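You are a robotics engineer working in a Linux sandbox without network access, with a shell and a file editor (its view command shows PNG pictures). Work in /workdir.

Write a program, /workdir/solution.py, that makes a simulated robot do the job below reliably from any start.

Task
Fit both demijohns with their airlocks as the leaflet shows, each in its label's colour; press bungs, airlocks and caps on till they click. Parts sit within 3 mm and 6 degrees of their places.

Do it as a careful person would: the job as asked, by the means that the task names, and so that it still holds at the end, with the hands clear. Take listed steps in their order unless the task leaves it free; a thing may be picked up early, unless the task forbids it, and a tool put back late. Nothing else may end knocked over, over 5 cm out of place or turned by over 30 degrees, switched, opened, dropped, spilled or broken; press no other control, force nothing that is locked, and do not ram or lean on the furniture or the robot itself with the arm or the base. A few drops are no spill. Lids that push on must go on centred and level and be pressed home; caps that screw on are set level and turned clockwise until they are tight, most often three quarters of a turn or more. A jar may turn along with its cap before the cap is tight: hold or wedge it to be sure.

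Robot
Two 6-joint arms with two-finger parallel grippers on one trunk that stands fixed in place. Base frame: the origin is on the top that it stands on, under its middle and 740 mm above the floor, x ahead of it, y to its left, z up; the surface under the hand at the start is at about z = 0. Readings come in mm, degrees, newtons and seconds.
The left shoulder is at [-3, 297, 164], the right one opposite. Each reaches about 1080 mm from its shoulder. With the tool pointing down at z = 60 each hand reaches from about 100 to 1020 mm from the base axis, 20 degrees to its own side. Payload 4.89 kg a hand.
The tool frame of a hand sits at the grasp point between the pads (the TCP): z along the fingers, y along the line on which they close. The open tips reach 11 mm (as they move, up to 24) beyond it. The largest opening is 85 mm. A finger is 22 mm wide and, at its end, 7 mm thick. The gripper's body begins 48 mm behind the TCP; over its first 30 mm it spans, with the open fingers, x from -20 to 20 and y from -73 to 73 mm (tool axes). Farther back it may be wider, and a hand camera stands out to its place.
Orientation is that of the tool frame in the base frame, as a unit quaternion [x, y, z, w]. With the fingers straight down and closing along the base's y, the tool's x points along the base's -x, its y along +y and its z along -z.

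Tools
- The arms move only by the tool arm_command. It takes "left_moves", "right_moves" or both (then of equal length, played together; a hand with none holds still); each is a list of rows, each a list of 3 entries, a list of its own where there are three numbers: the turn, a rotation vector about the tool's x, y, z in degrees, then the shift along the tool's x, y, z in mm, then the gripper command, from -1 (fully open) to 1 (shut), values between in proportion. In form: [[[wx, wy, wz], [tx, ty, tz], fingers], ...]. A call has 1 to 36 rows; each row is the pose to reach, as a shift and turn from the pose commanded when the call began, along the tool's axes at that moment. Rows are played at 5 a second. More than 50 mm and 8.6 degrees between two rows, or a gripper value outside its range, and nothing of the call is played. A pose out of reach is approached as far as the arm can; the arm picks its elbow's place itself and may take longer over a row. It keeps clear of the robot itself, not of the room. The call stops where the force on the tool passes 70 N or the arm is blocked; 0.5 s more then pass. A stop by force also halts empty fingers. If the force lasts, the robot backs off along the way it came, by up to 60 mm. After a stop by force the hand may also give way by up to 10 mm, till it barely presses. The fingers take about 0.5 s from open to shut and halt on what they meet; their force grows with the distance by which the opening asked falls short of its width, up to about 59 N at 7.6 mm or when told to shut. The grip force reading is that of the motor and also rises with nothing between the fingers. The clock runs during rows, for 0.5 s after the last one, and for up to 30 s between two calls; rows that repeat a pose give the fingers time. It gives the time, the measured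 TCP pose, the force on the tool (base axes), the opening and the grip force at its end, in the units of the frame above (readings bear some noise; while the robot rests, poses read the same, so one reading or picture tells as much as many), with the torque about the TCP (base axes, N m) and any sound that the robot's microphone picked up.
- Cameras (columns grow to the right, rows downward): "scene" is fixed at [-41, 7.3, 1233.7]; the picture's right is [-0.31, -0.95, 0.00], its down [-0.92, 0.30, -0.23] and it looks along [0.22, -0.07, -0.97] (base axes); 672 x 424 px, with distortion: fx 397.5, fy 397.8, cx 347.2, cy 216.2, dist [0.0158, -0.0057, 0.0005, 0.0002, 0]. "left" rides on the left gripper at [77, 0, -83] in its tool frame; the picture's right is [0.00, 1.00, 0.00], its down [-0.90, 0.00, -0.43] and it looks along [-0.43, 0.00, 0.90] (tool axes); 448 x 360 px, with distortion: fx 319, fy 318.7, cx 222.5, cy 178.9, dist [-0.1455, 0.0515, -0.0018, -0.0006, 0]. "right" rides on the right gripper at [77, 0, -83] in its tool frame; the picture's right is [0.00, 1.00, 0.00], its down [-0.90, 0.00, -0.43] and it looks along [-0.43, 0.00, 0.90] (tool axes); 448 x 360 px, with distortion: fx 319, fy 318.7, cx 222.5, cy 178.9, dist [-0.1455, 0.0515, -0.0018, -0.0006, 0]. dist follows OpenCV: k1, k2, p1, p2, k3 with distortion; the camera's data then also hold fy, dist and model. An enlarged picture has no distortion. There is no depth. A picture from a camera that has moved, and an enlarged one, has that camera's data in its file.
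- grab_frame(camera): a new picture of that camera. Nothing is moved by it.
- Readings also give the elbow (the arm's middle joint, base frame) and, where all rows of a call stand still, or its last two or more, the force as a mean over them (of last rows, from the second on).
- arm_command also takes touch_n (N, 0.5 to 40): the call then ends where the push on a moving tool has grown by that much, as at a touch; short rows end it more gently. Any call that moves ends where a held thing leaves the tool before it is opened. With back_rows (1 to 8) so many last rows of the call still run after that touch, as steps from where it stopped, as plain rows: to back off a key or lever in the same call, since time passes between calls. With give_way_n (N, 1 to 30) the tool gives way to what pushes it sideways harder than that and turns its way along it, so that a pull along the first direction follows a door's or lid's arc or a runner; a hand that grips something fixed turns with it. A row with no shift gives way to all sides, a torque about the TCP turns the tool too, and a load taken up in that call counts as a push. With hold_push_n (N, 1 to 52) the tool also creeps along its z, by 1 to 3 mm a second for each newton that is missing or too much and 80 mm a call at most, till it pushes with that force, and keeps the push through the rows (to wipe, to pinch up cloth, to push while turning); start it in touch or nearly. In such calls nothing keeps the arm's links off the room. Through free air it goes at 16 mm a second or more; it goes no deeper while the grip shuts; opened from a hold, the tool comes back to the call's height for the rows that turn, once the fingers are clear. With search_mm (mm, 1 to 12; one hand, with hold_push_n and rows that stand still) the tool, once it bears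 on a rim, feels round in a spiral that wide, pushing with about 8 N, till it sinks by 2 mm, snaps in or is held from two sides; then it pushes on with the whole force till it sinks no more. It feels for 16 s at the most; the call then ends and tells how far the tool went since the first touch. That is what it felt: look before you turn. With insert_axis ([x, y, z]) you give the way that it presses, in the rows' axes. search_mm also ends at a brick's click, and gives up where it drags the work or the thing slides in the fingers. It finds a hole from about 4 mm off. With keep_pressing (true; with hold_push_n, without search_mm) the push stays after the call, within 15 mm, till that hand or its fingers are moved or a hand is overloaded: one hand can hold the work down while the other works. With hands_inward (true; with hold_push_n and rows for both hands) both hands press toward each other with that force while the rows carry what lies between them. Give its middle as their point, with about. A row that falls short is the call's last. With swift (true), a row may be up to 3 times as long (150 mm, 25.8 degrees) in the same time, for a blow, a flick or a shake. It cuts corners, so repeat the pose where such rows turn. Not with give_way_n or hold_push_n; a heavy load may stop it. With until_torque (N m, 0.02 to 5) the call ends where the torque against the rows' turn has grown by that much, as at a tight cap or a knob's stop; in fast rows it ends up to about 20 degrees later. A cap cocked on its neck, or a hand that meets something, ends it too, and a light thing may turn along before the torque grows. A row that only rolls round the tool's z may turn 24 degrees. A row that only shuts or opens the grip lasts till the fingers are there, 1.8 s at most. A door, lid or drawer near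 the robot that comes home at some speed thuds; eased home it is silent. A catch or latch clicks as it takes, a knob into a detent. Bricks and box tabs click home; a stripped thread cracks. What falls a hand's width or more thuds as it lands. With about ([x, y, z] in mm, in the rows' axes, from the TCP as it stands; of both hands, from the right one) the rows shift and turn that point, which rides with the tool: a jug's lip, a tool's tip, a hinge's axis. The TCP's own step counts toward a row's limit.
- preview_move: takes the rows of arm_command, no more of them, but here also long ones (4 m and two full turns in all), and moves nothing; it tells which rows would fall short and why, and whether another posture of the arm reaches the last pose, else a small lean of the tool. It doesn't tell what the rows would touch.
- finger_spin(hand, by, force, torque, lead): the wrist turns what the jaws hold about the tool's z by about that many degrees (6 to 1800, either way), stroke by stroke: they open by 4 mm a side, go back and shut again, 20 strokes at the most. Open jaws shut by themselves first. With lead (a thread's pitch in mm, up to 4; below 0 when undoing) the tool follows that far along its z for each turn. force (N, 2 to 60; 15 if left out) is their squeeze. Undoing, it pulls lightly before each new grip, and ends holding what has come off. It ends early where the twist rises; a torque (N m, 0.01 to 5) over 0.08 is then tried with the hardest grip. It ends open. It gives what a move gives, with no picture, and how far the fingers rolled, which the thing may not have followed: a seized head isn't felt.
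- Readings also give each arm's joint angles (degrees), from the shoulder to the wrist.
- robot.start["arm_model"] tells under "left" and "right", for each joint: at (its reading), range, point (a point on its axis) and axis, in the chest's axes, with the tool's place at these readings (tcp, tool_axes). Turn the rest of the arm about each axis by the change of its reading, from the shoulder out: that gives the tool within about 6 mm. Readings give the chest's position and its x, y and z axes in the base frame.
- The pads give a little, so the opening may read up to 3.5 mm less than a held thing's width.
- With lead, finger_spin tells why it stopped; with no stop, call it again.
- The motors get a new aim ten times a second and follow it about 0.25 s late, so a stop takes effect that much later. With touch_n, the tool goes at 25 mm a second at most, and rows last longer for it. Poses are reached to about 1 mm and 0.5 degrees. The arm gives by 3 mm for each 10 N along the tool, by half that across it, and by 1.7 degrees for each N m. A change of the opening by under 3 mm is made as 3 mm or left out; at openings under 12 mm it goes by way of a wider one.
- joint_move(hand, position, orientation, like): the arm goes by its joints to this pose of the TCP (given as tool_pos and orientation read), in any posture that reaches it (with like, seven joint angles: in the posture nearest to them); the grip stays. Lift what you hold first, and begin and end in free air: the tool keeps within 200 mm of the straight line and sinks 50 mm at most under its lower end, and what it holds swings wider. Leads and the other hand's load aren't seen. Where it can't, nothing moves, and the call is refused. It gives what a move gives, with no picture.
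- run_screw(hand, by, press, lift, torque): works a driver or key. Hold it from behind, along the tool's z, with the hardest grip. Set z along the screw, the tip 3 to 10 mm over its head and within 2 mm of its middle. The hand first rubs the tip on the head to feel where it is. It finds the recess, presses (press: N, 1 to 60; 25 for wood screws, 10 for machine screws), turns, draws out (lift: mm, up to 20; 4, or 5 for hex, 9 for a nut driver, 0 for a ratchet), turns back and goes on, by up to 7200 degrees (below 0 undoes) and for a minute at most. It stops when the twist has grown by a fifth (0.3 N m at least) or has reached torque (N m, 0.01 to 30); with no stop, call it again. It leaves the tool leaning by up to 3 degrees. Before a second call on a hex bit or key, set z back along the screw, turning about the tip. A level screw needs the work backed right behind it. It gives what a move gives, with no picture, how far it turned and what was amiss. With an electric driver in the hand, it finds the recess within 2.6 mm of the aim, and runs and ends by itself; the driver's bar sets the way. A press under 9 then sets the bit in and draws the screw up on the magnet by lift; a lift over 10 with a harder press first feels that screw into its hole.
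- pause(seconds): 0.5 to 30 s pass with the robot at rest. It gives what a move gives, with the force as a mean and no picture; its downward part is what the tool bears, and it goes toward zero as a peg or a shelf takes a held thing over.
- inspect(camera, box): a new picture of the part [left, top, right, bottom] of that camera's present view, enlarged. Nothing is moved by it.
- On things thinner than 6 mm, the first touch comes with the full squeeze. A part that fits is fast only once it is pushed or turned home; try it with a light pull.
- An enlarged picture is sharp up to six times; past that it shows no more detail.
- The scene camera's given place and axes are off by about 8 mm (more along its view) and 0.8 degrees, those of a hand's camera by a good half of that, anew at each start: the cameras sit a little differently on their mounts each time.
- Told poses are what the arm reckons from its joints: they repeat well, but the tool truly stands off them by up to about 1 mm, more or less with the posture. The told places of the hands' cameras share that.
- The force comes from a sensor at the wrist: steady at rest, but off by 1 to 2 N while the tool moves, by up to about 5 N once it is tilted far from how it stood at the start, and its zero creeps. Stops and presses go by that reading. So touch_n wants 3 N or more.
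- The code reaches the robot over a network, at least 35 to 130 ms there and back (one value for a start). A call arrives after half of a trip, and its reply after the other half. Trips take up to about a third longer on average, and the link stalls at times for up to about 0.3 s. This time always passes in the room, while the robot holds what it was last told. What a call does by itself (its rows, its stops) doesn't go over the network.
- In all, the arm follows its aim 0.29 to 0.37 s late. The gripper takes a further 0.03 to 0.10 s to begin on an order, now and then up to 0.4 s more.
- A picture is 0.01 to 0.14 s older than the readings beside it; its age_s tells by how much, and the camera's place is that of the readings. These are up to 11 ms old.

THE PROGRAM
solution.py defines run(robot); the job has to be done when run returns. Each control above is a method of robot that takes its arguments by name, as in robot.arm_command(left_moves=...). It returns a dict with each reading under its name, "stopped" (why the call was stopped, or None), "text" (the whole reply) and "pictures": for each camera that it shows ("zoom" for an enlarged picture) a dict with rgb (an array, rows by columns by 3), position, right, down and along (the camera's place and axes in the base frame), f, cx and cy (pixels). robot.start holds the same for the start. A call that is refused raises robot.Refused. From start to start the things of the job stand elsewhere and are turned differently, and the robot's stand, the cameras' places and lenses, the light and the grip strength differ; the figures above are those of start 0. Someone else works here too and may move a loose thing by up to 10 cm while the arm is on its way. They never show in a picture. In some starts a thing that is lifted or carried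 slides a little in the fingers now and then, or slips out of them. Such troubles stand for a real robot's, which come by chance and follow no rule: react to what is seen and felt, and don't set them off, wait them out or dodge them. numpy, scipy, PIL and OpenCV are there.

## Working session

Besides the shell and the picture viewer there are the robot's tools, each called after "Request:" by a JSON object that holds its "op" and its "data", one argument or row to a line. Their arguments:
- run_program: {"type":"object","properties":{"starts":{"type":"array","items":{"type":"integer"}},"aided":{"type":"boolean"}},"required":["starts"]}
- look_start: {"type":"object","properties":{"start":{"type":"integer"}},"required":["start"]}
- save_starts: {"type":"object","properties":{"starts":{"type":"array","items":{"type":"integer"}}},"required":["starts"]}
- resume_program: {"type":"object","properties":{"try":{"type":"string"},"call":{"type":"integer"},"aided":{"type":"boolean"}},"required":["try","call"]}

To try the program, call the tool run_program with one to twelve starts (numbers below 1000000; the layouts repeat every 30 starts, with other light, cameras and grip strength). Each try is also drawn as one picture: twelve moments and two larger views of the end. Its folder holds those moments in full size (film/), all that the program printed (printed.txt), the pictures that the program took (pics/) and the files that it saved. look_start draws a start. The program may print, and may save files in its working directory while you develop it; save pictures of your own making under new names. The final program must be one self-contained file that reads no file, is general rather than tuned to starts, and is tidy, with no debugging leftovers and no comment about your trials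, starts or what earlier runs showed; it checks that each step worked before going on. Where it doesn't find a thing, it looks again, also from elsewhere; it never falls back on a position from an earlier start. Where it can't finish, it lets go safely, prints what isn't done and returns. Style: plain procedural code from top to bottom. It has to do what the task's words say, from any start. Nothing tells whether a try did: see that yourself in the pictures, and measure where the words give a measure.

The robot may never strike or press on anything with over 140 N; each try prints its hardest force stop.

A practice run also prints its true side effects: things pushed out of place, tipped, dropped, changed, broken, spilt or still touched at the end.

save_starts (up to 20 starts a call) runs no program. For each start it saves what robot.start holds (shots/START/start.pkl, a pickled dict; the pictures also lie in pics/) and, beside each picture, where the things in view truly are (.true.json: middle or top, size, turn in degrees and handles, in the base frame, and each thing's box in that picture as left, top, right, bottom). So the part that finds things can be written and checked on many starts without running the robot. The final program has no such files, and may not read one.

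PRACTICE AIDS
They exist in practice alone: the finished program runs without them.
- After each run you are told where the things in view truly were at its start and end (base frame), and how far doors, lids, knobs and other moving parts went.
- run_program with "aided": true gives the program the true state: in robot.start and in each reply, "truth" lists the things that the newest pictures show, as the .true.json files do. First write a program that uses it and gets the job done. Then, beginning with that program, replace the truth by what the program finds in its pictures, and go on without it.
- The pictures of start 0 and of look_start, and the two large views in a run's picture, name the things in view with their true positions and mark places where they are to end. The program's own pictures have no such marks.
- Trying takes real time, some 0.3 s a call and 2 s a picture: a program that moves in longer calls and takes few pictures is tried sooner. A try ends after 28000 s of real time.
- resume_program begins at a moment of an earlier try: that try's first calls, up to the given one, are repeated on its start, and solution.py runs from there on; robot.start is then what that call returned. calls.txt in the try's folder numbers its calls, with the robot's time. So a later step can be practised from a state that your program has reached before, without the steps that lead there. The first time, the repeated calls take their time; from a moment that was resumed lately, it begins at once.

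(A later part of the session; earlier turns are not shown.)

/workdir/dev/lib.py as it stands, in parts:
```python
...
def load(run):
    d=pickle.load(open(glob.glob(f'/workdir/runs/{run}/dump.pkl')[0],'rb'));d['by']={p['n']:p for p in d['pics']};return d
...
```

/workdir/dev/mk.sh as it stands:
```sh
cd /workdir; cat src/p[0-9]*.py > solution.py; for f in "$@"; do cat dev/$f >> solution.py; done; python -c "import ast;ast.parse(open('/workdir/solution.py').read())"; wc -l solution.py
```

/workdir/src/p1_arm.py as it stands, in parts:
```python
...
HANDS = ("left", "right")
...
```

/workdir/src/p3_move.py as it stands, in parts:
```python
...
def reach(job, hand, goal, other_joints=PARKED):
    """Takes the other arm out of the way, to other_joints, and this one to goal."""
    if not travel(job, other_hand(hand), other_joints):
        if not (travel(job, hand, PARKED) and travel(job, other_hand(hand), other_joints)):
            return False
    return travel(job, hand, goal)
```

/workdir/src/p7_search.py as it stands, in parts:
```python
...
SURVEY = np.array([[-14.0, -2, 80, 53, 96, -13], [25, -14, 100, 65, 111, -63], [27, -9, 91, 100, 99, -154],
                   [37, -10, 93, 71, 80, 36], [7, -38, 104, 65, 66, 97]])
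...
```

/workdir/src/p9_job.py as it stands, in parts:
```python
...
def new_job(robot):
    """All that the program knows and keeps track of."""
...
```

Request:
{"op": "run_program", "data": {
  "starts": [13,14,15,16,17,18],
  "aided": true
}}

```text
start 13: the program ran to its end; ended at 573 s after 258 calls; force stops 0; side effects: none; picture: runs/062_start13/film.png
truly, at the start (base frame, mm): bubble cup middle [303.0, 438.0, 18.0], turned 157.0 degrees; bubble cup middle [145.0, 233.0, 18.0], turned -157.0 degrees; red bung middle [351.0, 372.0, 15.0], turned 106.0 degrees; red airlock middle [439.0, -102.0, 18.0], turned -102.0 degrees; red airlock cap middle [172.0, -353.0, 6.0], turned -173.0 degrees; green bung middle [203.0, 390.0, 15.0], turned 134.0 degrees; green airlock middle [371.0, -411.0, 18.0], turned 121.0 degrees; green airlock cap middle [194.0, -80.0, 6.0], turned 39.0 degrees; airlock leaflet middle [576.0, 296.0, 133.0], turned -83.0 degrees; bung block middle [310.0, 290.0, 10.0], turned -90.0 degrees; airlock block middle [310.0, -230.0, 14.0], turned -90.0 degrees
truly, at the end (base frame, mm): bubble cup middle [320.0, -55.0, 241.0], turned 177.0 degrees; bubble cup middle [321.0, 115.0, 241.0], turned -124.0 degrees; red bung middle [320.0, 115.0, 197.0], turned 63.0 degrees; red airlock middle [320.0, 115.0, 229.0], turned -120.0 degrees; red airlock cap middle [320.0, 115.0, 266.0], turned 83.0 degrees; green bung middle [320.0, -55.0, 197.0], turned -89.0 degrees; green airlock middle [320.0, -55.0, 229.0], turned -147.0 degrees; green airlock cap middle [320.0, -55.0, 266.0], turned -57.0 degrees
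Both demijohns are fitted.
calls 255 pics 74 cpu 36 clock 572.5 MB 756

start 14: the program ran to its end; ended at 616 s after 263 calls; force stops 0; side effects: none; picture: runs/062_start14/film.png
truly, at the start (base frame, mm): bubble cup middle [299.0, 116.0, 18.0], turned 158.0 degrees; bubble cup middle [173.0, 2.0, 18.0], turned -63.0 degrees; red bung middle [189.0, 369.0, 15.0], turned -120.0 degrees; red airlock middle [224.0, -416.0, 18.0], turned -59.0 degrees; red airlock cap middle [164.0, -59.0, 6.0], turned -116.0 degrees; green bung middle [330.0, 290.0, 15.0], turned -50.0 degrees; green airlock middle [438.0, -158.0, 18.0], turned 121.0 degrees; green airlock cap middle [264.0, -537.0, 6.0], turned -39.0 degrees; airlock leaflet middle [574.0, 315.0, 133.0], turned -83.0 degrees; bung block middle [310.0, 190.0, 10.0], turned -90.0 degrees
truly, at the end (base frame, mm): bubble cup middle [321.0, 16.0, 241.0], turned 152.0 degrees; bubble cup middle [320.0, -155.0, 241.0], turned -59.0 degrees; red bung middle [320.0, 15.0, 197.0], turned 31.0 degrees; red airlock middle [320.0, 15.0, 229.0], turned -55.0 degrees; red airlock cap middle [320.0, 15.0, 266.0], turned -86.0 degrees; green bung middle [320.0, -155.0, 197.0], turned -96.0 degrees; green airlock middle [320.0, -155.0, 229.0], turned -88.0 degrees; green airlock cap middle [320.0, -155.0, 266.0], turned 48.0 degrees; airlock leaflet middle [574.0, 315.0, 133.0], turned -83.0 degrees
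Both demijohns are fitted.
calls 260 pics 71 cpu 34 clock 615.4 MB 604

start 15: the program ran to its end; ended at 704 s after 314 calls; force stops 0; side effects: none; picture: runs/062_start15/film.png
truly, at the start (base frame, mm): bubble cup middle [422.0, 201.0, 18.0], turned -150.0 degrees; bubble cup middle [239.0, 316.0, 18.0], turned 27.0 degrees; red bung middle [390.0, -123.0, 15.0], turned -56.0 degrees; red airlock middle [197.0, -381.0, 18.0], turned 155.0 degrees; green bung middle [333.0, 350.0, 15.0], turned -18.0 degrees; green airlock middle [302.0, -216.0, 23.0], turned -39.0 degrees; green airlock cap middle [161.0, -123.0, 6.0], turned 109.0 degrees; airlock leaflet middle [595.0, 329.0, 133.0], turned -79.0 degrees; airlock block middle [290.0, -291.0, 14.0], turned -91.0 degrees
truly, at the end (base frame, mm): bubble cup middle [270.0, 64.0, 241.0], turned -134.0 degrees; bubble cup middle [270.0, -105.0, 241.0], turned -152.0 degrees; red bung middle [270.0, 65.0, 197.0], turned -52.0 degrees; red airlock middle [270.0, 65.0, 229.0], turned -103.0 degrees; red airlock cap middle [272.0, 62.0, 268.0], turned -80.0 degrees; green bung middle [270.0, -105.0, 197.0], turned -90.0 degrees; green airlock middle [270.0, -105.0, 229.0], turned -24.0 degrees; green airlock cap middle [270.0, -105.0, 266.0], turned 106.0 degrees; airlock leaflet middle [595.0, 329.0, 133.0], turned -79.0 degrees
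Not done: clicking the cap home on the red demijohn
calls 311 pics 83 cpu 45 clock 703.4 MB 657

start 16: the program ran to its end; ended at 861 s after 358 calls; force stops 0; side effects: none; picture: runs/062_start16/film.png
truly, at the start (base frame, mm): bubble cup middle [331.0, 384.0, 18.0], turned -36.0 degrees; bubble cup middle [91.0, 250.0, 18.0], turned -36.0 degrees; red bung middle [329.0, 245.0, 15.0], turned -125.0 degrees; red airlock middle [300.0, -443.0, 18.0], turned 73.0 degrees; red airlock cap middle [420.0, -223.0, 6.0], turned -39.0 degrees; green airlock middle [126.0, -120.0, 21.0], turned -110.0 degrees; green airlock cap middle [222.0, -498.0, 6.0], turned -153.0 degrees; airlock leaflet middle [478.0, 249.0, 133.0], turned -92.0 degrees
truly, at the end (base frame, mm): bubble cup middle [219.0, 65.0, 241.0], turned -134.0 degrees; red bung middle [220.0, 65.0, 197.0], turned -166.0 degrees; red airlock middle [220.0, 65.0, 229.0], turned -118.0 degrees; red airlock cap middle [220.0, 65.0, 266.0], turned -75.0 degrees; green bung middle [220.0, -105.0, 197.0], turned -97.0 degrees; green airlock middle [220.0, -105.0, 229.0], turned 179.0 degrees; green airlock cap middle [220.0, -105.0, 266.0], turned -99.0 degrees; airlock leaflet middle [478.0, 249.0, 133.0], turned -92.0 degrees
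Both demijohns are fitted.
calls 354 pics 96 cpu 42 clock 860.9 MB 509

start 17: the program ran to its end; ended at 739 s after 332 calls; force stops 0; side effects: none; picture: runs/062_start17/film.png
truly, at the start (base frame, mm): bubble cup middle [397.0, -98.0, 18.0], turned 105.0 degrees; bubble cup middle [279.0, 210.0, 18.0], turned 177.0 degrees; red airlock middle [308.0, -596.0, 18.0], turned 104.0 degrees; red airlock cap middle [401.0, -240.0, 6.0], turned 81.0 degrees; green bung middle [90.0, 106.0, 15.0], turned -124.0 degrees; green airlock middle [468.0, -388.0, 18.0], turned -120.0 degrees; airlock leaflet middle [587.0, 219.0, 133.0], turned -104.0 degrees; airlock block middle [260.0, -380.0, 14.0], turned -90.0 degrees
truly, at the end (base frame, mm): bubble cup middle [270.0, -35.0, 241.0], turned 119.0 degrees; bubble cup middle [270.0, -204.0, 241.0], turned 119.0 degrees; red bung middle [270.0, -35.0, 197.0], turned 157.0 degrees; red airlock middle [270.0, -35.0, 229.0], turned -72.0 degrees; red airlock cap middle [270.0, -35.0, 266.0], turned 59.0 degrees; green bung middle [270.0, -205.0, 197.0], turned -126.0 degrees; green airlock middle [270.0, -205.0, 229.0], turned -70.0 degrees; green airlock cap middle [270.0, -205.0, 266.0], turned 58.0 degrees
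Both demijohns are fitted.
calls 328 pics 93 cpu 40 clock 738.6 MB 669

start 18: the program ran to its end; ended at 666 s after 293 calls; force stops 0; side effects: none; picture: runs/062_start18/film.png
truly, at the start (base frame, mm): bubble cup middle [332.0, 425.0, 18.0], turned -29.0 degrees; bubble cup middle [429.0, 345.0, 18.0], turned 40.0 degrees; red airlock middle [214.0, 14.0, 18.0], turned 119.0 degrees; red airlock cap middle [436.0, -359.0, 6.0], turned 123.0 degrees; green bung middle [422.0, 190.0, 15.0], turned -100.0 degrees; green airlock cap middle [511.0, -472.0, 6.0], turned -153.0 degrees; airlock leaflet middle [578.0, 307.0, 133.0], turned -89.0 degrees; bung block middle [310.0, 190.0, 10.0], turned -90.0 degrees; airlock block middle [310.0, -330.0, 14.0], turned -90.0 degrees
truly, at the end (base frame, mm): bubble cup middle [320.0, -155.0, 241.0], turned 98.0 degrees; red bung middle [320.0, 15.0, 197.0], turned 50.0 degrees; red airlock middle [320.0, 15.0, 229.0], turned -135.0 degrees; red airlock cap middle [320.0, 15.0, 266.0], turned -148.0 degrees; green bung middle [320.0, -155.0, 197.0], turned -128.0 degrees; green airlock middle [320.0, -155.0, 229.0], turned 177.0 degrees; green airlock cap middle [320.0, -155.0, 266.0], turned -167.0 degrees; airlock leaflet middle [578.0, 307.0, 133.0], turned -89.0 degrees
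Both demijohns are fitted.
calls 290 pics 80 cpu 38 clock 665.8 MB 534
```

```bash
cd /workdir && for s in 13 14 15 16 17 18; do echo "== $s"; awk '/fit > red cap/{f=1} f' runs/062_start$s/log.txt | grep -E "FORCED RESULT|lower above [-0-9.]+ w [12]|CAPLOOK|SEARCH|heard|VERDICT" | sed -E 's/ +/ /g; s/\[ /[/g; s/^\[[0-9.]+\] //; s/FORCED RESULT True/SET/; s/array//; s/ w .*//; s/ #.*//; s/cap_offset CAP//; s/lower above/touch/; s/!! call [0-9]+ //' | cut -c1-40 | tr '\n' '|'; echo; done
```

```text
== 13
SET [(([-0.5, -0.6, 1. ]), 0)]|touch 1.1|['heard: snap']|SET [(([0.6, -1. , 1. ]), 0)]|touch 1.0|['heard: snap']|VERDICT all within|
== 14
SET [(([2.8, 2.9, 4. ]), 17)]|touch 5.4|LOOK [-0.3 -0. 7. ]|touch 1.2|['heard: snap']|SET [(([0.6, 0.1, 1. ]), 0)]|touch 1.2|['heard: snap']|VERDICT all within|
== 15
SET [(([0.6, -3.1, 3. ]), 2)]|touch 2.7|LOOK [1.9 -2.9 7. ]|touch 2.4|touch 2.0|SET [(([-5.8, -1. , 4. ]), 17)]|touch 7.3|LOOK [-4.3 -1. 7. ]|touch 0.8|['heard: snap']|VERDICT ['red cap OFF 4.1 tilt 1']|
== 16
SET [(([-0.4, 1.3, 3. ]), 13)]|touch 6.6|LOOK [0.5 1.3 7. ]|touch 0.7|['heard: snap']|SET [(([-5.6, 3.4, 4. ]), 21)]|touch 8.9|LOOK [-4.6 3.7 7. ]|touch 3.1|LOOK [-6.5 8.6 7. ]|['heard: thud']|touch -4.1|LOOK None|SET [(([3.4, -1.7, 3. ]), 14)]|touch 7.3|LOOK [4.1 -0.7 7. ]|touch 1.0|['heard: snap']|VERDICT all within|
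== 17
SET [(([1.7, 4.8, 4. ]), 18)]|touch 8.0|LOOK [0.7 3.3 7. ]|['heard: thud']|touch -4.2|LOOK None|SET [(([0.2, 4.4, 4. ]), 16)]|touch 7.5|LOOK [-0.7 3.1 7. ]|touch 0.9|['heard: snap']|SET [(([1.1, 0.7, 1. ]), 0)]|touch 1.0|['heard: snap']|VERDICT all within|
== 18
SET [(([-0.6, -4.1, 3. ]), 17)]|touch 7.0|LOOK [-0.9 -4.3 7. ]|touch 1.0|['heard: snap']|SET [(([-1.5, -3.9, 4. ]), 17)]|touch 7.4|LOOK [-1.9 -4.5 7. ]|touch 0.9|['heard: snap']|VERDICT all within|
```

```bash
cd /workdir && sh dev/mk.sh && cp solution.py dev/final_b.py && md5sum solution.py && awk 'length>120' solution.py; python3 -m pyflakes solution.py 2>&1 | head; grep -nE "print\(|open\(|truth|DEV|pickle" solution.py; python3 - <<'E'
import ast,re
s=open('/workdir/solution.py').read(); t=ast.parse(s)
names=[n.name for n in t.body if isinstance(n,ast.FunctionDef)]+[x.id for n in t.body if isinstance(n,ast.Assign) for tg in n.targets for x in ast.walk(tg) if isinstance(x,ast.Name)]
print('unused:',[n for n in names if len(re.findall(r'\b'+n+r'\b',s))<2])
E
head -20 solution.py
```

```text
1952 solution.py
94e38d040445896ba5dc6dcb1bc85319  solution.py
python3.13: No module named pyflakes
1952:    print("Not done: " + ", ".join(undone) if undone else "Both demijohns are fitted.")
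unused: []
"""Fits both demijohns with bung, airlock, bubble cup and cap, each in its label's colour.

The hand cameras are calibrated on the bench's grain and find the board, the labels and the loose parts. Each part
is then picked up, watched in the fingers on its way, set onto its seat by feel and pressed till it clicks. A part
that is moved or slips out is looked for again. Lengths are in mm and angles in degrees; poses are 4 x 4 matrices
in the base frame.
"""
import itertools
from functools import partial

import cv2
import numpy as np
from scipy.optimize import least_squares
from scipy.spatial.transform import Rotation

HANDS = ("left", "right")
UP = np.array([0.0, 0.0, 1.0])


# ---------------------------------------------------------------- poses
```

Request:
{"op": "run_program", "data": {
  "starts": [3024,3025,3026,3027,3028,3029]
}}

```text
start 3024: the program ran to its end; ended at 636 s after 272 calls; force stops 0; side effects: none; picture: runs/063_start3024/film.png
truly, at the start (base frame, mm): bubble cup middle [308.0, 449.0, 18.0], turned 38.0 degrees; red bung middle [474.0, 302.0, 15.0], turned 163.0 degrees; red airlock middle [165.0, -307.0, 18.0], turned -20.0 degrees; red airlock cap middle [404.0, -428.0, 6.0], turned -18.0 degrees; green bung middle [233.0, 395.0, 15.0], turned 92.0 degrees; green airlock middle [285.0, -171.0, 18.0], turned 175.0 degrees; green airlock cap middle [138.0, -13.0, 6.0], turned 144.0 degrees; airlock leaflet middle [643.0, 404.0, 133.0], turned -86.0 degrees; bung block middle [310.0, 290.0, 10.0], turned -90.0 degrees
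truly, at the end (base frame, mm): bubble cup middle [320.0, 115.0, 241.0], turned -60.0 degrees; bubble cup middle [320.0, -56.0, 241.0], turned -14.0 degrees; red bung middle [320.0, 115.0, 197.0], turned 160.0 degrees; red airlock middle [320.0, 115.0, 229.0], turned 141.0 degrees; red airlock cap middle [320.0, 115.0, 266.0], turned 55.0 degrees; green bung middle [320.0, -55.0, 197.0], turned -131.0 degrees; green airlock middle [320.0, -55.0, 229.0], turned -161.0 degrees; green airlock cap middle [320.0, -55.0, 266.0], turned 121.0 degrees; airlock leaflet middle [643.0, 404.0, 133.0], turned -86.0 degrees
Both demijohns are fitted.

start 3025: the program ran to its end; ended at 679 s after 294 calls; force stops 0; side effects: none; picture: runs/063_start3025/film.png
truly, at the start (base frame, mm): bubble cup middle [467.0, 140.0, 18.0], turned -95.0 degrees; bubble cup middle [434.0, 322.0, 18.0], turned -8.0 degrees; red bung middle [173.0, 181.0, 15.0], turned -160.0 degrees; red airlock middle [518.0, -55.0, 18.0], turned -100.0 degrees; green bung middle [175.0, 264.0, 15.0], turned -59.0 degrees; green airlock middle [424.0, -122.0, 18.0], turned -90.0 degrees; green airlock cap middle [460.0, -276.0, 6.0], turned -48.0 degrees; airlock leaflet middle [673.0, 317.0, 133.0], turned -88.0 degrees; bung block middle [310.0, 290.0, 10.0], turned -90.0 degrees; airlock block middle [310.0, -230.0, 14.0], turned -90.0 degrees
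truly, at the end (base frame, mm): bubble cup middle [320.0, 114.0, 241.0], turned -80.0 degrees; bubble cup middle [320.0, -55.0, 241.0], turned -3.0 degrees; red bung middle [320.0, 115.0, 197.0], turned -162.0 degrees; red airlock middle [320.0, 115.0, 229.0], turned -70.0 degrees; red airlock cap middle [320.0, 115.0, 266.0], turned 26.0 degrees; green bung middle [320.0, -55.0, 197.0], turned 138.0 degrees; green airlock middle [320.0, -55.0, 229.0], turned 16.0 degrees; green airlock cap middle [320.0, -55.0, 266.0], turned -10.0 degrees
Both demijohns are fitted.

start 3026: the program ran to its end; ended at 697 s after 290 calls; force stops 0; side effects: none; picture: runs/063_start3026/film.png
truly, at the start (base frame, mm): bubble cup middle [313.0, 360.0, 18.0], turned -34.0 degrees; bubble cup middle [421.0, 165.0, 18.0], turned -28.0 degrees; red bung middle [422.0, 476.0, 15.0], turned 63.0 degrees; red airlock middle [493.0, -74.0, 18.0], turned 152.0 degrees; red airlock cap middle [113.0, -221.0, 6.0], turned -66.0 degrees; green bung middle [423.0, 251.0, 15.0], turned -114.0 degrees; green airlock middle [114.0, 10.0, 18.0], turned -113.0 degrees; airlock leaflet middle [625.0, 417.0, 133.0], turned -105.0 degrees; bung block middle [310.0, 290.0, 10.0], turned -90.0 degrees
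truly, at the end (base frame, mm): bubble cup middle [320.0, -54.0, 241.0], turned -95.0 degrees; bubble cup middle [320.0, 115.0, 241.0], turned -41.0 degrees; red bung middle [320.0, 115.0, 197.0], turned 7.0 degrees; red airlock middle [320.0, 115.0, 229.0], turned -25.0 degrees; red airlock cap middle [320.0, 115.0, 266.0], turned 64.0 degrees; green bung middle [320.0, -55.0, 197.0], turned -150.0 degrees; green airlock middle [320.0, -55.0, 229.0], turned 9.0 degrees; green airlock cap middle [320.0, -55.0, 266.0], turned 167.0 degrees; airlock leaflet middle [625.0, 417.0, 133.0], turned -105.0 degrees
Both demijohns are fitted.

start 3027: the program ran to its end; ended at 841 s after 357 calls; force stops 0; side effects: none; picture: runs/063_start3027/film.png
truly, at the start (base frame, mm): bubble cup middle [448.0, 366.0, 18.0], turned -15.0 degrees; bubble cup middle [447.0, 124.0, 18.0], turned -67.0 degrees; red bung middle [221.0, 122.0, 15.0], turned 108.0 degrees; red airlock middle [436.0, -226.0, 18.0], turned -131.0 degrees; red airlock cap middle [301.0, -393.0, 6.0], turned 170.0 degrees; green bung middle [469.0, 26.0, 15.0], turned -89.0 degrees; green airlock middle [157.0, -54.0, 18.0], turned -5.0 degrees; green airlock cap middle [60.0, -191.0, 6.0], turned 116.0 degrees; airlock leaflet middle [600.0, 289.0, 133.0], turned -92.0 degrees; airlock block middle [310.0, -230.0, 14.0], turned -90.0 degrees
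truly, at the end (base frame, mm): bubble cup middle [321.0, 115.0, 241.0], turned -65.0 degrees; red bung middle [320.0, 115.0, 197.0], turned 56.0 degrees; red airlock middle [320.0, 115.0, 229.0], turned -123.0 degrees; red airlock cap middle [320.0, 115.0, 266.0], turned 140.0 degrees; green bung middle [320.0, -55.0, 197.0], turned -103.0 degrees; green airlock middle [320.0, -55.0, 229.0], turned -59.0 degrees; green airlock cap middle [320.0, -55.0, 266.0], turned -101.0 degrees
Both demijohns are fitted.

start 3028: the program ran to its end; ended at 682 s after 281 calls; force stops 0; side effects: none; picture: runs/063_start3028/film.png
truly, at the start (base frame, mm): bubble cup middle [320.0, 223.0, 18.0], turned 114.0 degrees; bubble cup middle [486.0, 362.0, 18.0], turned 102.0 degrees; red bung middle [286.0, 409.0, 15.0], turned 135.0 degrees; red airlock middle [444.0, 22.0, 18.0], turned -103.0 degrees; red airlock cap middle [168.0, -311.0, 6.0], turned 161.0 degrees; green bung middle [421.0, 265.0, 15.0], turned -98.0 degrees; green airlock cap middle [379.0, -334.0, 6.0], turned -79.0 degrees; airlock leaflet middle [653.0, 311.0, 133.0], turned -79.0 degrees
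truly, at the end (base frame, mm): bubble cup middle [319.0, -55.0, 241.0], turned 79.0 degrees; bubble cup middle [320.0, 115.0, 241.0], turned 59.0 degrees; red bung middle [320.0, 115.0, 197.0], turned 140.0 degrees; red airlock middle [320.0, 115.0, 229.0], turned -26.0 degrees; red airlock cap middle [320.0, 115.0, 266.0], turned -8.0 degrees; green bung middle [320.0, -55.0, 197.0], turned -135.0 degrees; green airlock middle [320.0, -55.0, 229.0], turned 148.0 degrees; green airlock cap middle [320.0, -55.0, 266.0], turned -31.0 degrees
Both demijohns are fitted.

start 3029: the program ran to its end; ended at 660 s after 271 calls; force stops 0; side effects: none; picture: runs/063_start3029/film.png
truly, at the start (base frame, mm): bubble cup middle [459.0, 43.0, 18.0], turned 69.0 degrees; red bung middle [325.0, 372.0, 15.0], turned 23.0 degrees; red airlock middle [63.0, -192.0, 18.0], turned 103.0 degrees; red airlock cap middle [87.0, -88.0, 6.0], turned -80.0 degrees; green bung middle [115.0, 39.0, 15.0], turned -2.0 degrees; green airlock middle [465.0, -357.0, 18.0], turned 180.0 degrees; green airlock cap middle [392.0, -454.0, 6.0], turned -43.0 degrees; airlock leaflet middle [603.0, 287.0, 133.0], turned -90.0 degrees
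truly, at the end (base frame, mm): bubble cup middle [271.0, 65.0, 241.0], turned 76.0 degrees; bubble cup middle [270.0, -105.0, 241.0], turned -138.0 degrees; red bung middle [270.0, 65.0, 197.0], turned 2.0 degrees; red airlock middle [270.0, 65.0, 229.0], turned -135.0 degrees; red airlock cap middle [270.0, 65.0, 266.0], turned -90.0 degrees; green bung middle [270.0, -105.0, 197.0], turned -24.0 degrees; green airlock middle [270.0, -105.0, 229.0], turned 93.0 degrees; green airlock cap middle [270.0, -105.0, 266.0], turned 3.0 degrees
Both demijohns are fitted.
```

Request:
{"op": "run_program", "data": {
  "starts": [3030,3031,3032,3033,3034,3035]
}}

```text
start 3030: the program ran to its end; ended at 602 s after 252 calls; force stops 0; side effects: none; picture: runs/064_start3030/film.png
truly, at the start (base frame, mm): bubble cup middle [166.0, 84.0, 18.0], turned 65.0 degrees; bubble cup middle [158.0, 203.0, 18.0], turned -47.0 degrees; red bung middle [100.0, 147.0, 15.0], turned -97.0 degrees; red airlock middle [294.0, -396.0, 18.0], turned 118.0 degrees; red airlock cap middle [425.0, -277.0, 6.0], turned -5.0 degrees; green bung middle [281.0, 457.0, 15.0], turned 180.0 degrees; green airlock middle [218.0, -431.0, 18.0], turned 13.0 degrees; green airlock cap middle [452.0, -361.0, 6.0], turned -17.0 degrees
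truly, at the end (base frame, mm): bubble cup middle [320.0, 115.0, 241.0], turned 61.0 degrees; bubble cup middle [320.0, -54.0, 241.0], turned 45.0 degrees; red bung middle [320.0, 115.0, 197.0], turned -70.0 degrees; red airlock middle [320.0, 115.0, 229.0], turned -132.0 degrees; red airlock cap middle [320.0, 115.0, 266.0], turned 81.0 degrees; green bung middle [320.0, -55.0, 197.0], turned -172.0 degrees; green airlock middle [320.0, -55.0, 229.0], turned -139.0 degrees; green airlock cap middle [320.0, -55.0, 266.0], turned 36.0 degrees
Both demijohns are fitted.

start 3031: the program ran to its end; ended at 647 s after 255 calls; force stops 0; side effects: none; picture: runs/064_start3031/film.png
truly, at the start (base frame, mm): bubble cup middle [216.0, 82.0, 18.0], turned 16.0 degrees; bubble cup middle [227.0, -29.0, 18.0], turned 83.0 degrees; red bung middle [426.0, 292.0, 15.0], turned -123.0 degrees; red airlock middle [307.0, -411.0, 18.0], turned 153.0 degrees; green bung middle [422.0, 190.0, 15.0], turned -153.0 degrees; green airlock middle [398.0, -244.0, 39.0], turned -117.0 degrees; green airlock cap middle [108.0, -197.0, 6.0], turned -59.0 degrees; airlock leaflet middle [621.0, 203.0, 133.0], turned -96.0 degrees; bung block middle [310.0, 190.0, 10.0], turned -90.0 degrees
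truly, at the end (base frame, mm): bubble cup middle [320.0, -155.0, 241.0], turned 0.0 degrees; bubble cup middle [320.0, 14.0, 241.0], turned 84.0 degrees; red bung middle [320.0, 15.0, 197.0], turned -172.0 degrees; red airlock middle [320.0, 15.0, 229.0], turned -31.0 degrees; red airlock cap middle [320.0, 15.0, 266.0], turned -70.0 degrees; green bung middle [320.0, -155.0, 197.0], turned 163.0 degrees; green airlock middle [320.0, -155.0, 229.0], turned -105.0 degrees; green airlock cap middle [320.0, -155.0, 266.0], turned -79.0 degrees
Both demijohns are fitted.

start 3032: the program ran to its end; ended at 576 s after 246 calls; force stops 0; side effects: none; picture: runs/064_start3032/film.png
truly, at the start (base frame, mm): bubble cup middle [360.0, 213.0, 18.0], turned 176.0 degrees; bubble cup middle [400.0, 374.0, 18.0], turned 106.0 degrees; red bung middle [326.0, 481.0, 15.0], turned -127.0 degrees; red airlock middle [358.0, -341.0, 18.0], turned -35.0 degrees; red airlock cap middle [209.0, -410.0, 6.0], turned 117.0 degrees; green bung middle [275.0, 214.0, 16.0], turned 113.0 degrees; green airlock middle [202.0, -83.0, 18.0], turned 143.0 degrees; green airlock cap middle [200.0, -201.0, 6.0], turned 86.0 degrees; airlock leaflet middle [618.0, 304.0, 133.0], turned -103.0 degrees; bung block middle [310.0, 290.0, 10.0], turned -90.0 degrees; airlock block middle [310.0, -230.0, 14.0], turned -90.0 degrees
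truly, at the end (base frame, mm): bubble cup middle [320.0, 114.0, 241.0], turned -174.0 degrees; bubble cup middle [319.0, -55.0, 241.0], turned 46.0 degrees; red bung middle [320.0, 115.0, 197.0], turned 158.0 degrees; green bung middle [320.0, -55.0, 197.0], turned 85.0 degrees; green airlock middle [320.0, -55.0, 229.0], turned -154.0 degrees; green airlock cap middle [320.0, -55.0, 266.0], turned 34.0 degrees
Both demijohns are fitted.

start 3033: the program ran to its end; ended at 623 s after 256 calls; force stops 0; side effects: none; picture: runs/064_start3033/film.png
truly, at the start (base frame, mm): bubble cup middle [177.0, 234.0, 18.0], turned -120.0 degrees; bubble cup middle [168.0, 77.0, 18.0], turned 132.0 degrees; red bung middle [256.0, 427.0, 15.0], turned 114.0 degrees; red airlock cap middle [378.0, -372.0, 6.0], turned 165.0 degrees; green bung middle [210.0, 161.0, 15.0], turned -8.0 degrees; green airlock middle [201.0, -11.0, 18.0], turned -15.0 degrees; green airlock cap middle [203.0, -373.0, 6.0], turned 53.0 degrees; airlock leaflet middle [601.0, 317.0, 133.0], turned -69.0 degrees
truly, at the end (base frame, mm): bubble cup middle [320.0, -54.0, 241.0], turned -23.0 degrees; bubble cup middle [320.0, 115.0, 241.0], turned 164.0 degrees; red bung middle [320.0, 115.0, 197.0], turned 168.0 degrees; red airlock middle [320.0, 115.0, 229.0], turned -61.0 degrees; red airlock cap middle [320.0, 115.0, 266.0], turned -134.0 degrees; green bung middle [320.0, -55.0, 197.0], turned -29.0 degrees; green airlock middle [320.0, -55.0, 229.0], turned -48.0 degrees; green airlock cap middle [320.0, -55.0, 266.0], turned -113.0 degrees
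Both demijohns are fitted.

start 3034: the program ran to its end; ended at 631 s after 285 calls; force stops 0; side effects: none; picture: runs/064_start3034/film.png
truly, at the start (base frame, mm): bubble cup middle [186.0, 213.0, 18.0], turned 138.0 degrees; bubble cup middle [453.0, 261.0, 18.0], turned -94.0 degrees; red bung middle [409.0, 430.0, 15.0], turned 78.0 degrees; red airlock middle [449.0, -174.0, 18.0], turned -19.0 degrees; red airlock cap middle [318.0, -323.0, 6.0], turned -140.0 degrees; green bung middle [272.0, 393.0, 15.0], turned -16.0 degrees; green airlock cap middle [196.0, -77.0, 6.0], turned 31.0 degrees; airlock leaflet middle [586.0, 306.0, 133.0], turned -91.0 degrees; bung block middle [310.0, 290.0, 10.0], turned -90.0 degrees; airlock block middle [310.0, -230.0, 14.0], turned -90.0 degrees
truly, at the end (base frame, mm): bubble cup middle [320.0, 116.0, 241.0], turned -178.0 degrees; bubble cup middle [320.0, -55.0, 241.0], turned -129.0 degrees; red bung middle [320.0, 115.0, 197.0], turned 134.0 degrees; red airlock middle [320.0, 115.0, 229.0], turned -120.0 degrees; red airlock cap middle [320.0, 115.0, 266.0], turned -86.0 degrees; green bung middle [320.0, -55.0, 197.0], turned 113.0 degrees; green airlock middle [320.0, -55.0, 229.0], turned -125.0 degrees; green airlock cap middle [320.0, -55.0, 266.0], turned 16.0 degrees
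Both demijohns are fitted.

start 3035: the program ran to its end; ended at 615 s after 270 calls; force stops 0; side effects: none; picture: runs/064_start3035/film.png
truly, at the start (base frame, mm): bubble cup middle [250.0, 384.0, 18.0], turned -176.0 degrees; bubble cup middle [230.0, 427.0, 18.0], turned 51.0 degrees; red bung middle [441.0, 244.0, 15.0], turned -108.0 degrees; red airlock middle [206.0, -330.0, 18.0], turned 49.0 degrees; red airlock cap middle [438.0, -46.0, 6.0], turned 53.0 degrees; green bung middle [468.0, 36.0, 15.0], turned -158.0 degrees; green airlock middle [313.0, -339.0, 18.0], turned 133.0 degrees; green airlock cap middle [200.0, 53.0, 6.0], turned 38.0 degrees; airlock leaflet middle [659.0, 313.0, 133.0], turned -81.0 degrees; bung block middle [310.0, 290.0, 10.0], turned -90.0 degrees; airlock block middle [310.0, -230.0, 14.0], turned -90.0 degrees
truly, at the end (base frame, mm): bubble cup middle [321.0, 116.0, 241.0], turned -177.0 degrees; bubble cup middle [320.0, -55.0, 241.0], turned 176.0 degrees; red bung middle [320.0, 115.0, 197.0], turned -150.0 degrees; red airlock middle [320.0, 115.0, 229.0], turned -124.0 degrees; red airlock cap middle [320.0, 115.0, 266.0], turned 60.0 degrees; green bung middle [320.0, -55.0, 197.0], turned -173.0 degrees; green airlock middle [320.0, -55.0, 229.0], turned -54.0 degrees; green airlock cap middle [320.0, -55.0, 266.0], turned -21.0 degrees
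Both demijohns are fitted.
```

```bash
cd /workdir && cat dev/m1.py; ls runs/063_start3027/pics/*.png | tail -42 | xargs -n1 basename | tr '\n' ' '
```

```text
import sys,glob,cv2,numpy as np
run,lo,hi=sys.argv[1],int(sys.argv[2]),int(sys.argv[3])
fs=[f for f in sorted(glob.glob(f'/workdir/runs/{run}/pics/*.png')) if lo<=int(f.split('/')[-1][:3])<=hi]
ims=[]
for f in fs[:30]:
    im=cv2.resize(cv2.imread(f),(256,206)); t=f.split('/')[-1][:-4]
    cv2.putText(im,t,(4,16),0,0.5,(0,0,0),3);cv2.putText(im,t,(4,16),0,0.5,(0,255,255),1);ims.append(im)
while len(ims)%6: ims.append(ims[0]*0)
cv2.imwrite('/workdir/pics/a.png',np.vstack([np.hstack(ims[k:k+6]) for k in range(0,len(ims),6)]))
print(len(fs))
264_zoom.png 266_zoom.png 277_zoom.png 282_zoom.png 285_zoom.png 288_zoom.png 290_zoom.png 292_zoom.png 294_zoom.png 309_zoom.png 311_zoom.png 313_zoom.png 315_zoom.png 318_zoom.png 320_zoom.png 322_zoom.png 325_zoom.png 328_zoom.png 330_zoom.png 332_zoom.png 334_zoom.png 336_zoom.png 344_zoom.png 346_zoom.png 348_zoom.png 350_zoom.png 353_zoom.png 355_zoom.png 357_zoom.png 359_zoom.png 361_zoom.png 368_zoom.png 370_zoom.png 372_zoom.png 375_zoom.png 377_zoom.png 379_zoom.png 381_zoom.png 383_zoom.png 385_zoom.png 387_zoom.png 389_zoom.png 
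```

```bash
cd /workdir && python3 dev/m1.py 063_start3027 277 372; ls runs/064_start3032/film runs/063_start3027/film
```

```text
32
runs/063_start3027/film:
00_0s.png
01_32s.png
02_81s.png
03_109s.png
04_145s.png
05_197s.png
06_264s.png
07_329s.png
08_416s.png
09_527s.png
10_697s.png
11_841s.png

runs/064_start3032/film:
00_0s.png
01_32s.png
02_63s.png
03_94s.png
04_130s.png
05_162s.png
06_210s.png
07_250s.png
08_312s.png
09_409s.png
10_481s.png
11_576s.png
```

View /workdir/pics/a.png

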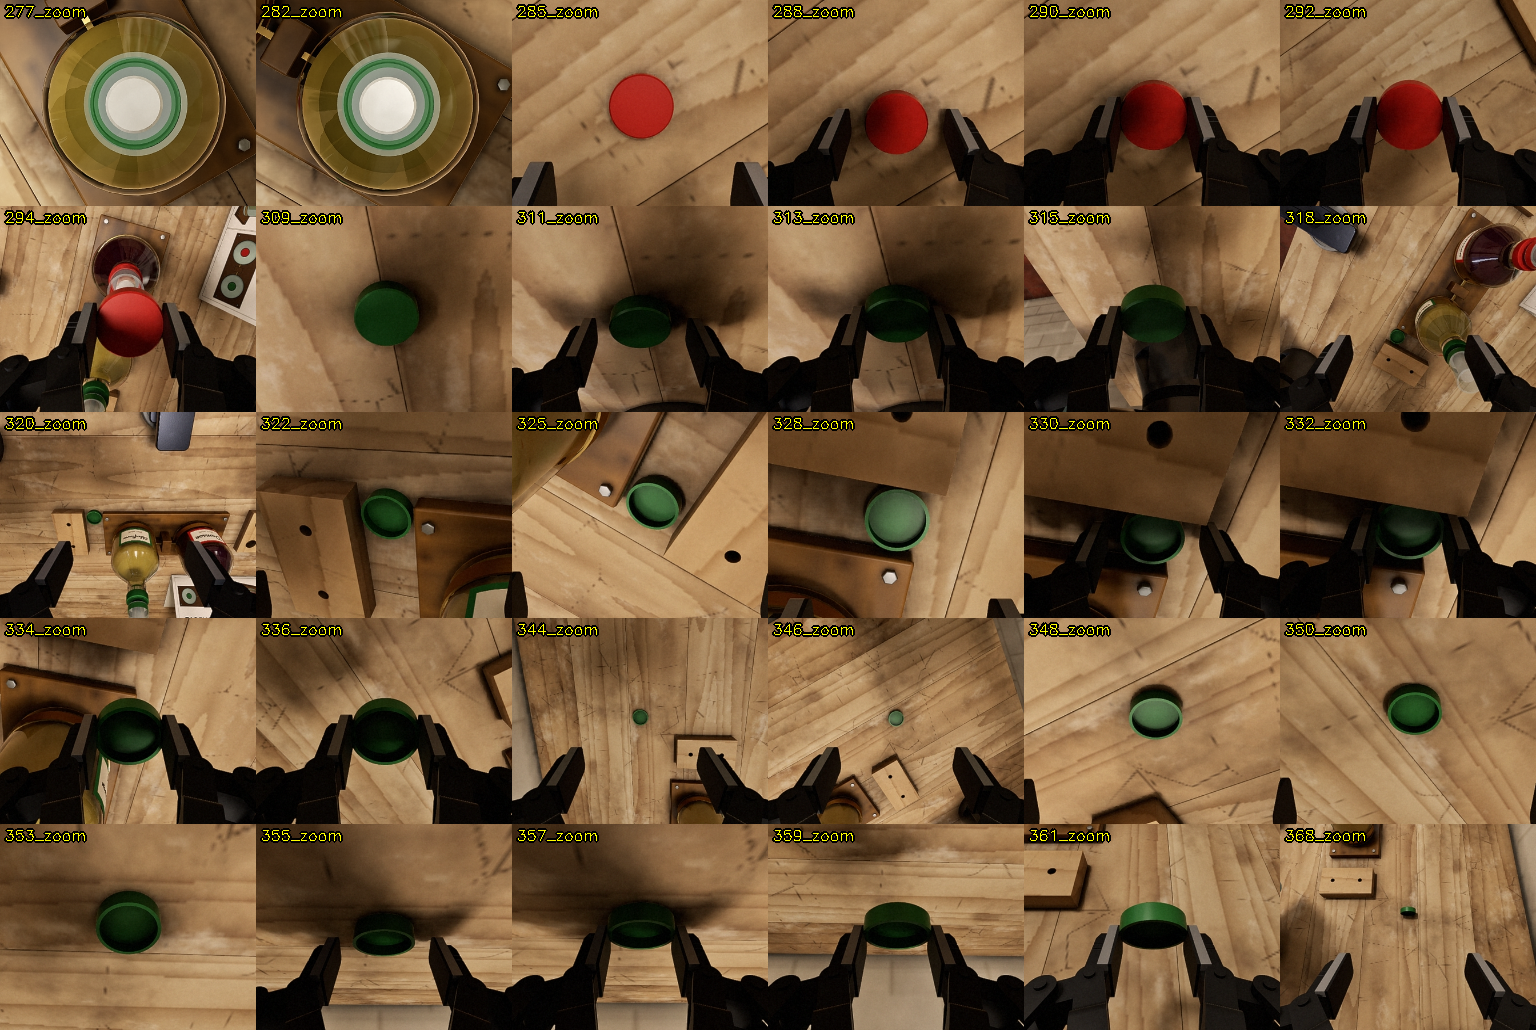

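View /workdir/runs/064_start3032/film.png

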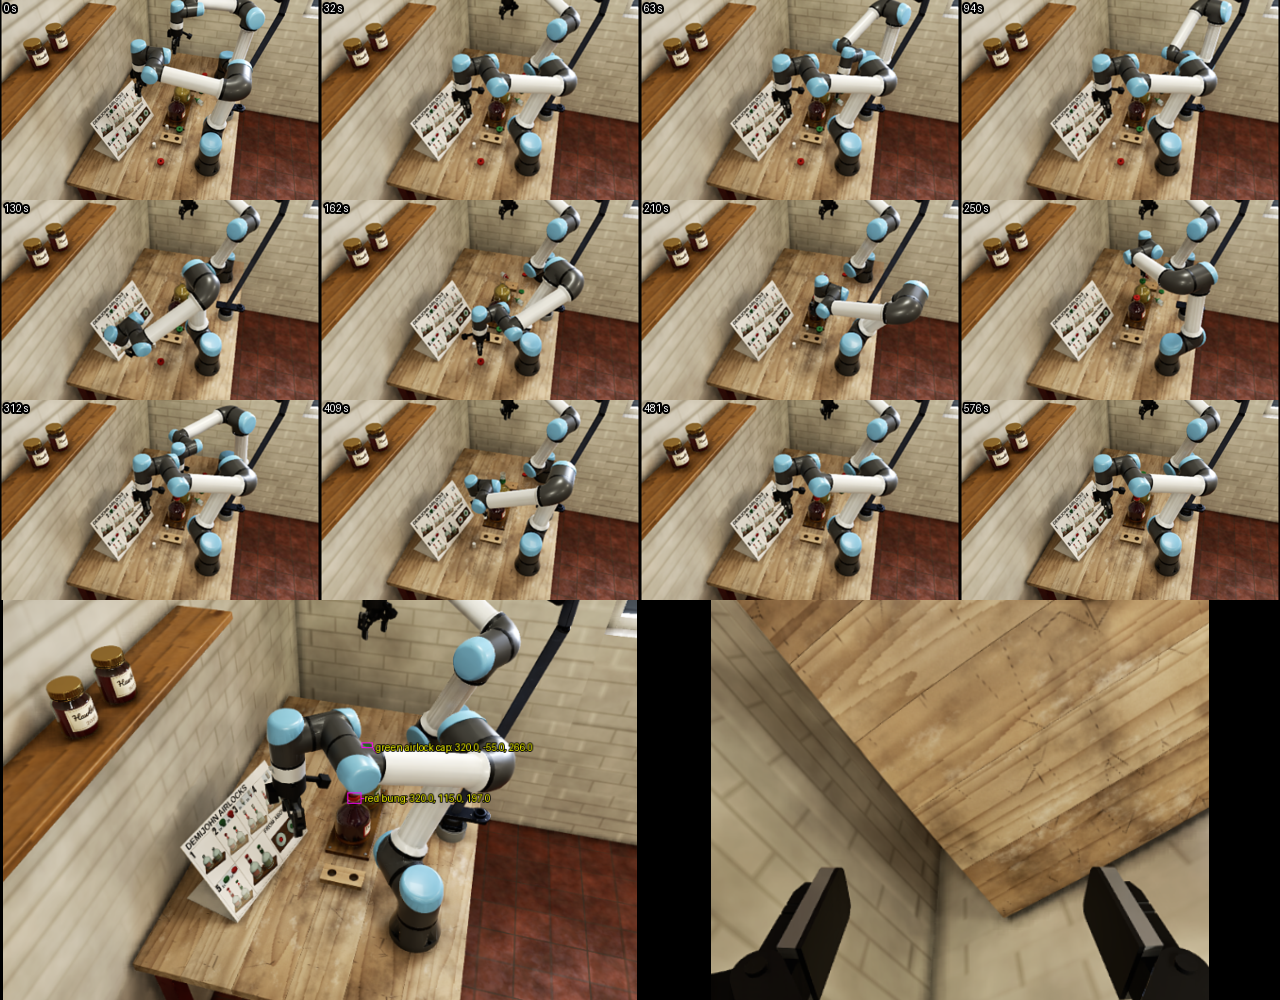

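```bash
cd /workdir && cat > dev/res3.py <<'E'

def run(robot):
    robot.start["pictures"] = {h: robot.grab_frame(camera=h)["pictures"][h] for h in HANDS}
    job, seen = new_job(robot), set()
    for hand in HANDS:
        for joints in SURVEY[:3]:
            if reach(job, hand, joints):
                for cam in (hand, "scene"):
                    seen |= {(t["name"], tuple(t["centre"]), t["tilt"]) for t in robot.grab_frame(camera=cam).get("truth", []) if "centre" in t}
    for s in sorted(seen): print(s)
E
sh dev/mk.sh res3.py; tail -1 runs/064_start3032/calls.txt runs/063_start3027/calls.txt 2>/dev/null || for r in 064_start3032 063_start3027; do tail -n1 runs/$r/calls.txt; done
python3 - <<'E'
import glob,json
for d in sorted(glob.glob('/workdir/runs/06[34]_start*')):
    w=[]
    for f in sorted(glob.glob(d+'/pics/*_zoom.json')):
        j=json.load(open(f))
        if j.get('f',j.get('fx',999))<345: w.append(f.split('/')[-1][:3])
    print(d[-4:],w)
E
```

```text
1962 solution.py
246 576.1 s arm_command
357 840.5 s arm_command
3024 ['085', '116', '147', '149', '158', '185', '188', '199', '201', '203', '205', '272', '274', '276', '278', '294', '296', '298', '300']
3025 ['088', '119', '148', '174', '177', '179', '181', '232', '234', '248', '253', '256', '269', '292', '317']
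3026 ['086', '115', '118', '121', '161', '163', '165', '169', '190', '192', '194', '196', '204', '206', '216', '285']
3027 ['088', '090', '159', '162', '164', '167', '169', '208', '210', '212', '215', '288', '311', '318', '320', '330', '344', '346', '355', '368', '370', '383']
3028 ['085', '115', '146', '148', '150', '152', '173', '175', '177', '180', '279', '304']
3029 ['090', '149', '151', '153', '155', '180', '182', '184', '187', '189', '201', '203', '205', '207', '269', '292']
3030 ['086', '117', '149', '151', '153', '156', '178', '246', '248', '250', '252', '271', '273', '275', '277']
3031 ['087', '117', '149', '151', '154', '156', '179', '253', '276']
3032 ['084', '111', '141', '172', '174', '176', '178', '243', '267']
3033 ['086', '146', '148', '150', '152', '175', '177', '179', '182', '253', '277']
3034 ['089', '092', '094', '133', '204', '206', '282']
3035 ['087', '089', '162', '164', '166', '169', '191', '193', '196', '199', '266', '291']
```

Request:
{"op": "resume_program", "data": {
  "try": "064_start3032",
  "call": 246,
  "aided": true
}}

```text
start 3032: the program ran to its end; ended at 605 s after 21 calls; force stops 0; side effects: none; picture: runs/065_start3032/film.png
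truly, at the start (base frame, mm): bubble cup middle [360.0, 213.0, 18.0], turned 176.0 degrees; bubble cup middle [400.0, 374.0, 18.0], turned 106.0 degrees; red bung middle [326.0, 481.0, 15.0], turned -127.0 degrees; red airlock middle [358.0, -341.0, 18.0], turned -35.0 degrees; red airlock cap middle [209.0, -410.0, 6.0], turned 117.0 degrees; green bung middle [275.0, 214.0, 16.0], turned 113.0 degrees; green airlock middle [202.0, -83.0, 18.0], turned 143.0 degrees; green airlock cap middle [200.0, -201.0, 6.0], turned 86.0 degrees; airlock leaflet middle [618.0, 304.0, 133.0], turned -103.0 degrees; bung block middle [310.0, 290.0, 10.0], turned -90.0 degrees; airlock block middle [310.0, -230.0, 14.0], turned -90.0 degrees
truly, at the end (base frame, mm): bubble cup middle [320.0, 114.0, 241.0], turned -174.0 degrees; bubble cup middle [319.0, -55.0, 241.0], turned 46.0 degrees; red bung middle [320.0, 115.0, 197.0], turned 158.0 degrees; red airlock middle [320.0, 115.0, 229.0], turned -116.0 degrees; red airlock cap middle [320.0, 115.0, 266.0], turned -6.0 degrees; green bung middle [320.0, -55.0, 197.0], turned 85.0 degrees; green airlock middle [320.0, -55.0, 229.0], turned -154.0 degrees; green airlock cap middle [320.0, -55.0, 266.0], turned 34.0 degrees
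('airlock block', (310.0, -230.0, 14.0), 0)
('airlock leaflet', (618.0, 304.0, 133.0), 0)
('bubble cup', (319.0, -55.0, 241.0), 0)
('bubble cup', (320.0, 114.0, 241.0), 0)
('bung block', (310.0, 290.0, 10.0), 0)
('green airlock', (320.0, -55.0, 229.0), 0)
('green airlock cap', (320.0, -55.0, 266.0), 0)
('green bung', (320.0, -55.0, 197.0), 0)
('red airlock', (320.0, 115.0, 229.0), 0)
('red airlock cap', (320.0, 115.0, 266.0), 0)
('red bung', (320.0, 115.0, 197.0), 0)
```

Request:
{"op": "resume_program", "data": {
  "try": "063_start3027",
  "call": 357,
  "aided": true
}}

```text
start 3027: the program ran to its end; ended at 870 s after 21 calls; force stops 0; side effects: none; picture: runs/066_start3027/film.png
truly, at the start (base frame, mm): bubble cup middle [448.0, 366.0, 18.0], turned -15.0 degrees; bubble cup middle [447.0, 124.0, 18.0], turned -67.0 degrees; red bung middle [221.0, 122.0, 15.0], turned 108.0 degrees; red airlock middle [436.0, -226.0, 18.0], turned -131.0 degrees; red airlock cap middle [301.0, -393.0, 6.0], turned 170.0 degrees; green bung middle [469.0, 26.0, 15.0], turned -89.0 degrees; green airlock middle [157.0, -54.0, 18.0], turned -5.0 degrees; green airlock cap middle [60.0, -191.0, 6.0], turned 116.0 degrees; airlock leaflet middle [600.0, 289.0, 133.0], turned -92.0 degrees; airlock block middle [310.0, -230.0, 14.0], turned -90.0 degrees
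truly, at the end (base frame, mm): bubble cup middle [319.0, -55.0, 241.0], turned -75.0 degrees; bubble cup middle [321.0, 115.0, 241.0], turned -65.0 degrees; red bung middle [320.0, 115.0, 197.0], turned 56.0 degrees; red airlock middle [320.0, 115.0, 229.0], turned -123.0 degrees; red airlock cap middle [320.0, 115.0, 266.0], turned 140.0 degrees; green bung middle [320.0, -55.0, 197.0], turned -103.0 degrees; green airlock middle [320.0, -55.0, 229.0], turned -59.0 degrees; green airlock cap middle [320.0, -55.0, 266.0], turned -101.0 degrees
('airlock block', (310.0, -230.0, 14.0), 0)
('airlock leaflet', (600.0, 289.0, 133.0), 0)
('bubble cup', (319.0, -55.0, 241.0), 0)
('bubble cup', (321.0, 115.0, 241.0), 0)
('bung block', (310.0, 290.0, 10.0), 0)
('green airlock', (320.0, -55.0, 229.0), 0)
('green airlock cap', (320.0, -55.0, 266.0), 0)
('green bung', (320.0, -55.0, 197.0), 0)
('red airlock', (320.0, 115.0, 229.0), 0)
('red airlock cap', (320.0, 115.0, 266.0), 0)
('red bung', (320.0, 115.0, 197.0), 0)
```

```bash
cd /workdir && sh dev/mk.sh && md5sum solution.py dev/final_b.py runs/064_start3035/solution.py
```

```text
1952 solution.py
94e38d040445896ba5dc6dcb1bc85319  solution.py
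94e38d040445896ba5dc6dcb1bc85319  dev/final_b.py
94e38d040445896ba5dc6dcb1bc85319  runs/064_start3035/solution.py
```

```bash
cd /workdir && md5sum solution.py dev/final_b.py && python3 - <<'E'
import glob,json,cv2,numpy as np
ims=[]
for d in sorted(glob.glob('/workdir/runs/06[34]_start*')):
    fs=sorted(glob.glob(d+'/pics/*_zoom.json')); js=[json.load(open(f)) for f in fs]
    def wide(j):
        p,a=np.array(j['position']),np.array(j['along'])
        return j.get('f',j.get('fx'))<345 and abs((20-p[2])/a[2]-430)<6
    k=1
    while k<len(fs)-1:
        if wide(js[k]) and wide(js[k+1]):
            print(d[-4:],fs[k].split('/')[-1])
            for f in fs[k-2:k+1]:
                im=cv2.resize(cv2.imread(f[:-4]+'png'),(224,180)); t=d[-4:]+' '+f.split('/')[-1][:3]
                cv2.putText(im,t,(4,16),0,0.5,(0,0,0),3);cv2.putText(im,t,(4,16),0,0.5,(0,255,255),1);ims.append(im)
            k+=1
        k+=1
while len(ims)%6: ims.append(ims[0]*0)
cv2.imwrite('/workdir/pics/slips.png',np.vstack([np.hstack(ims[k:k+6]) for k in range(0,len(ims),6)]))
E
```

```text
94e38d040445896ba5dc6dcb1bc85319  solution.py
94e38d040445896ba5dc6dcb1bc85319  dev/final_b.py
3024 147_zoom.json
3024 185_zoom.json
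3025 232_zoom.json
3025 253_zoom.json
3026 118_zoom.json
3026 204_zoom.json
3027 167_zoom.json
3027 344_zoom.json
3027 368_zoom.json
3029 187_zoom.json
3034 092_zoom.json
```

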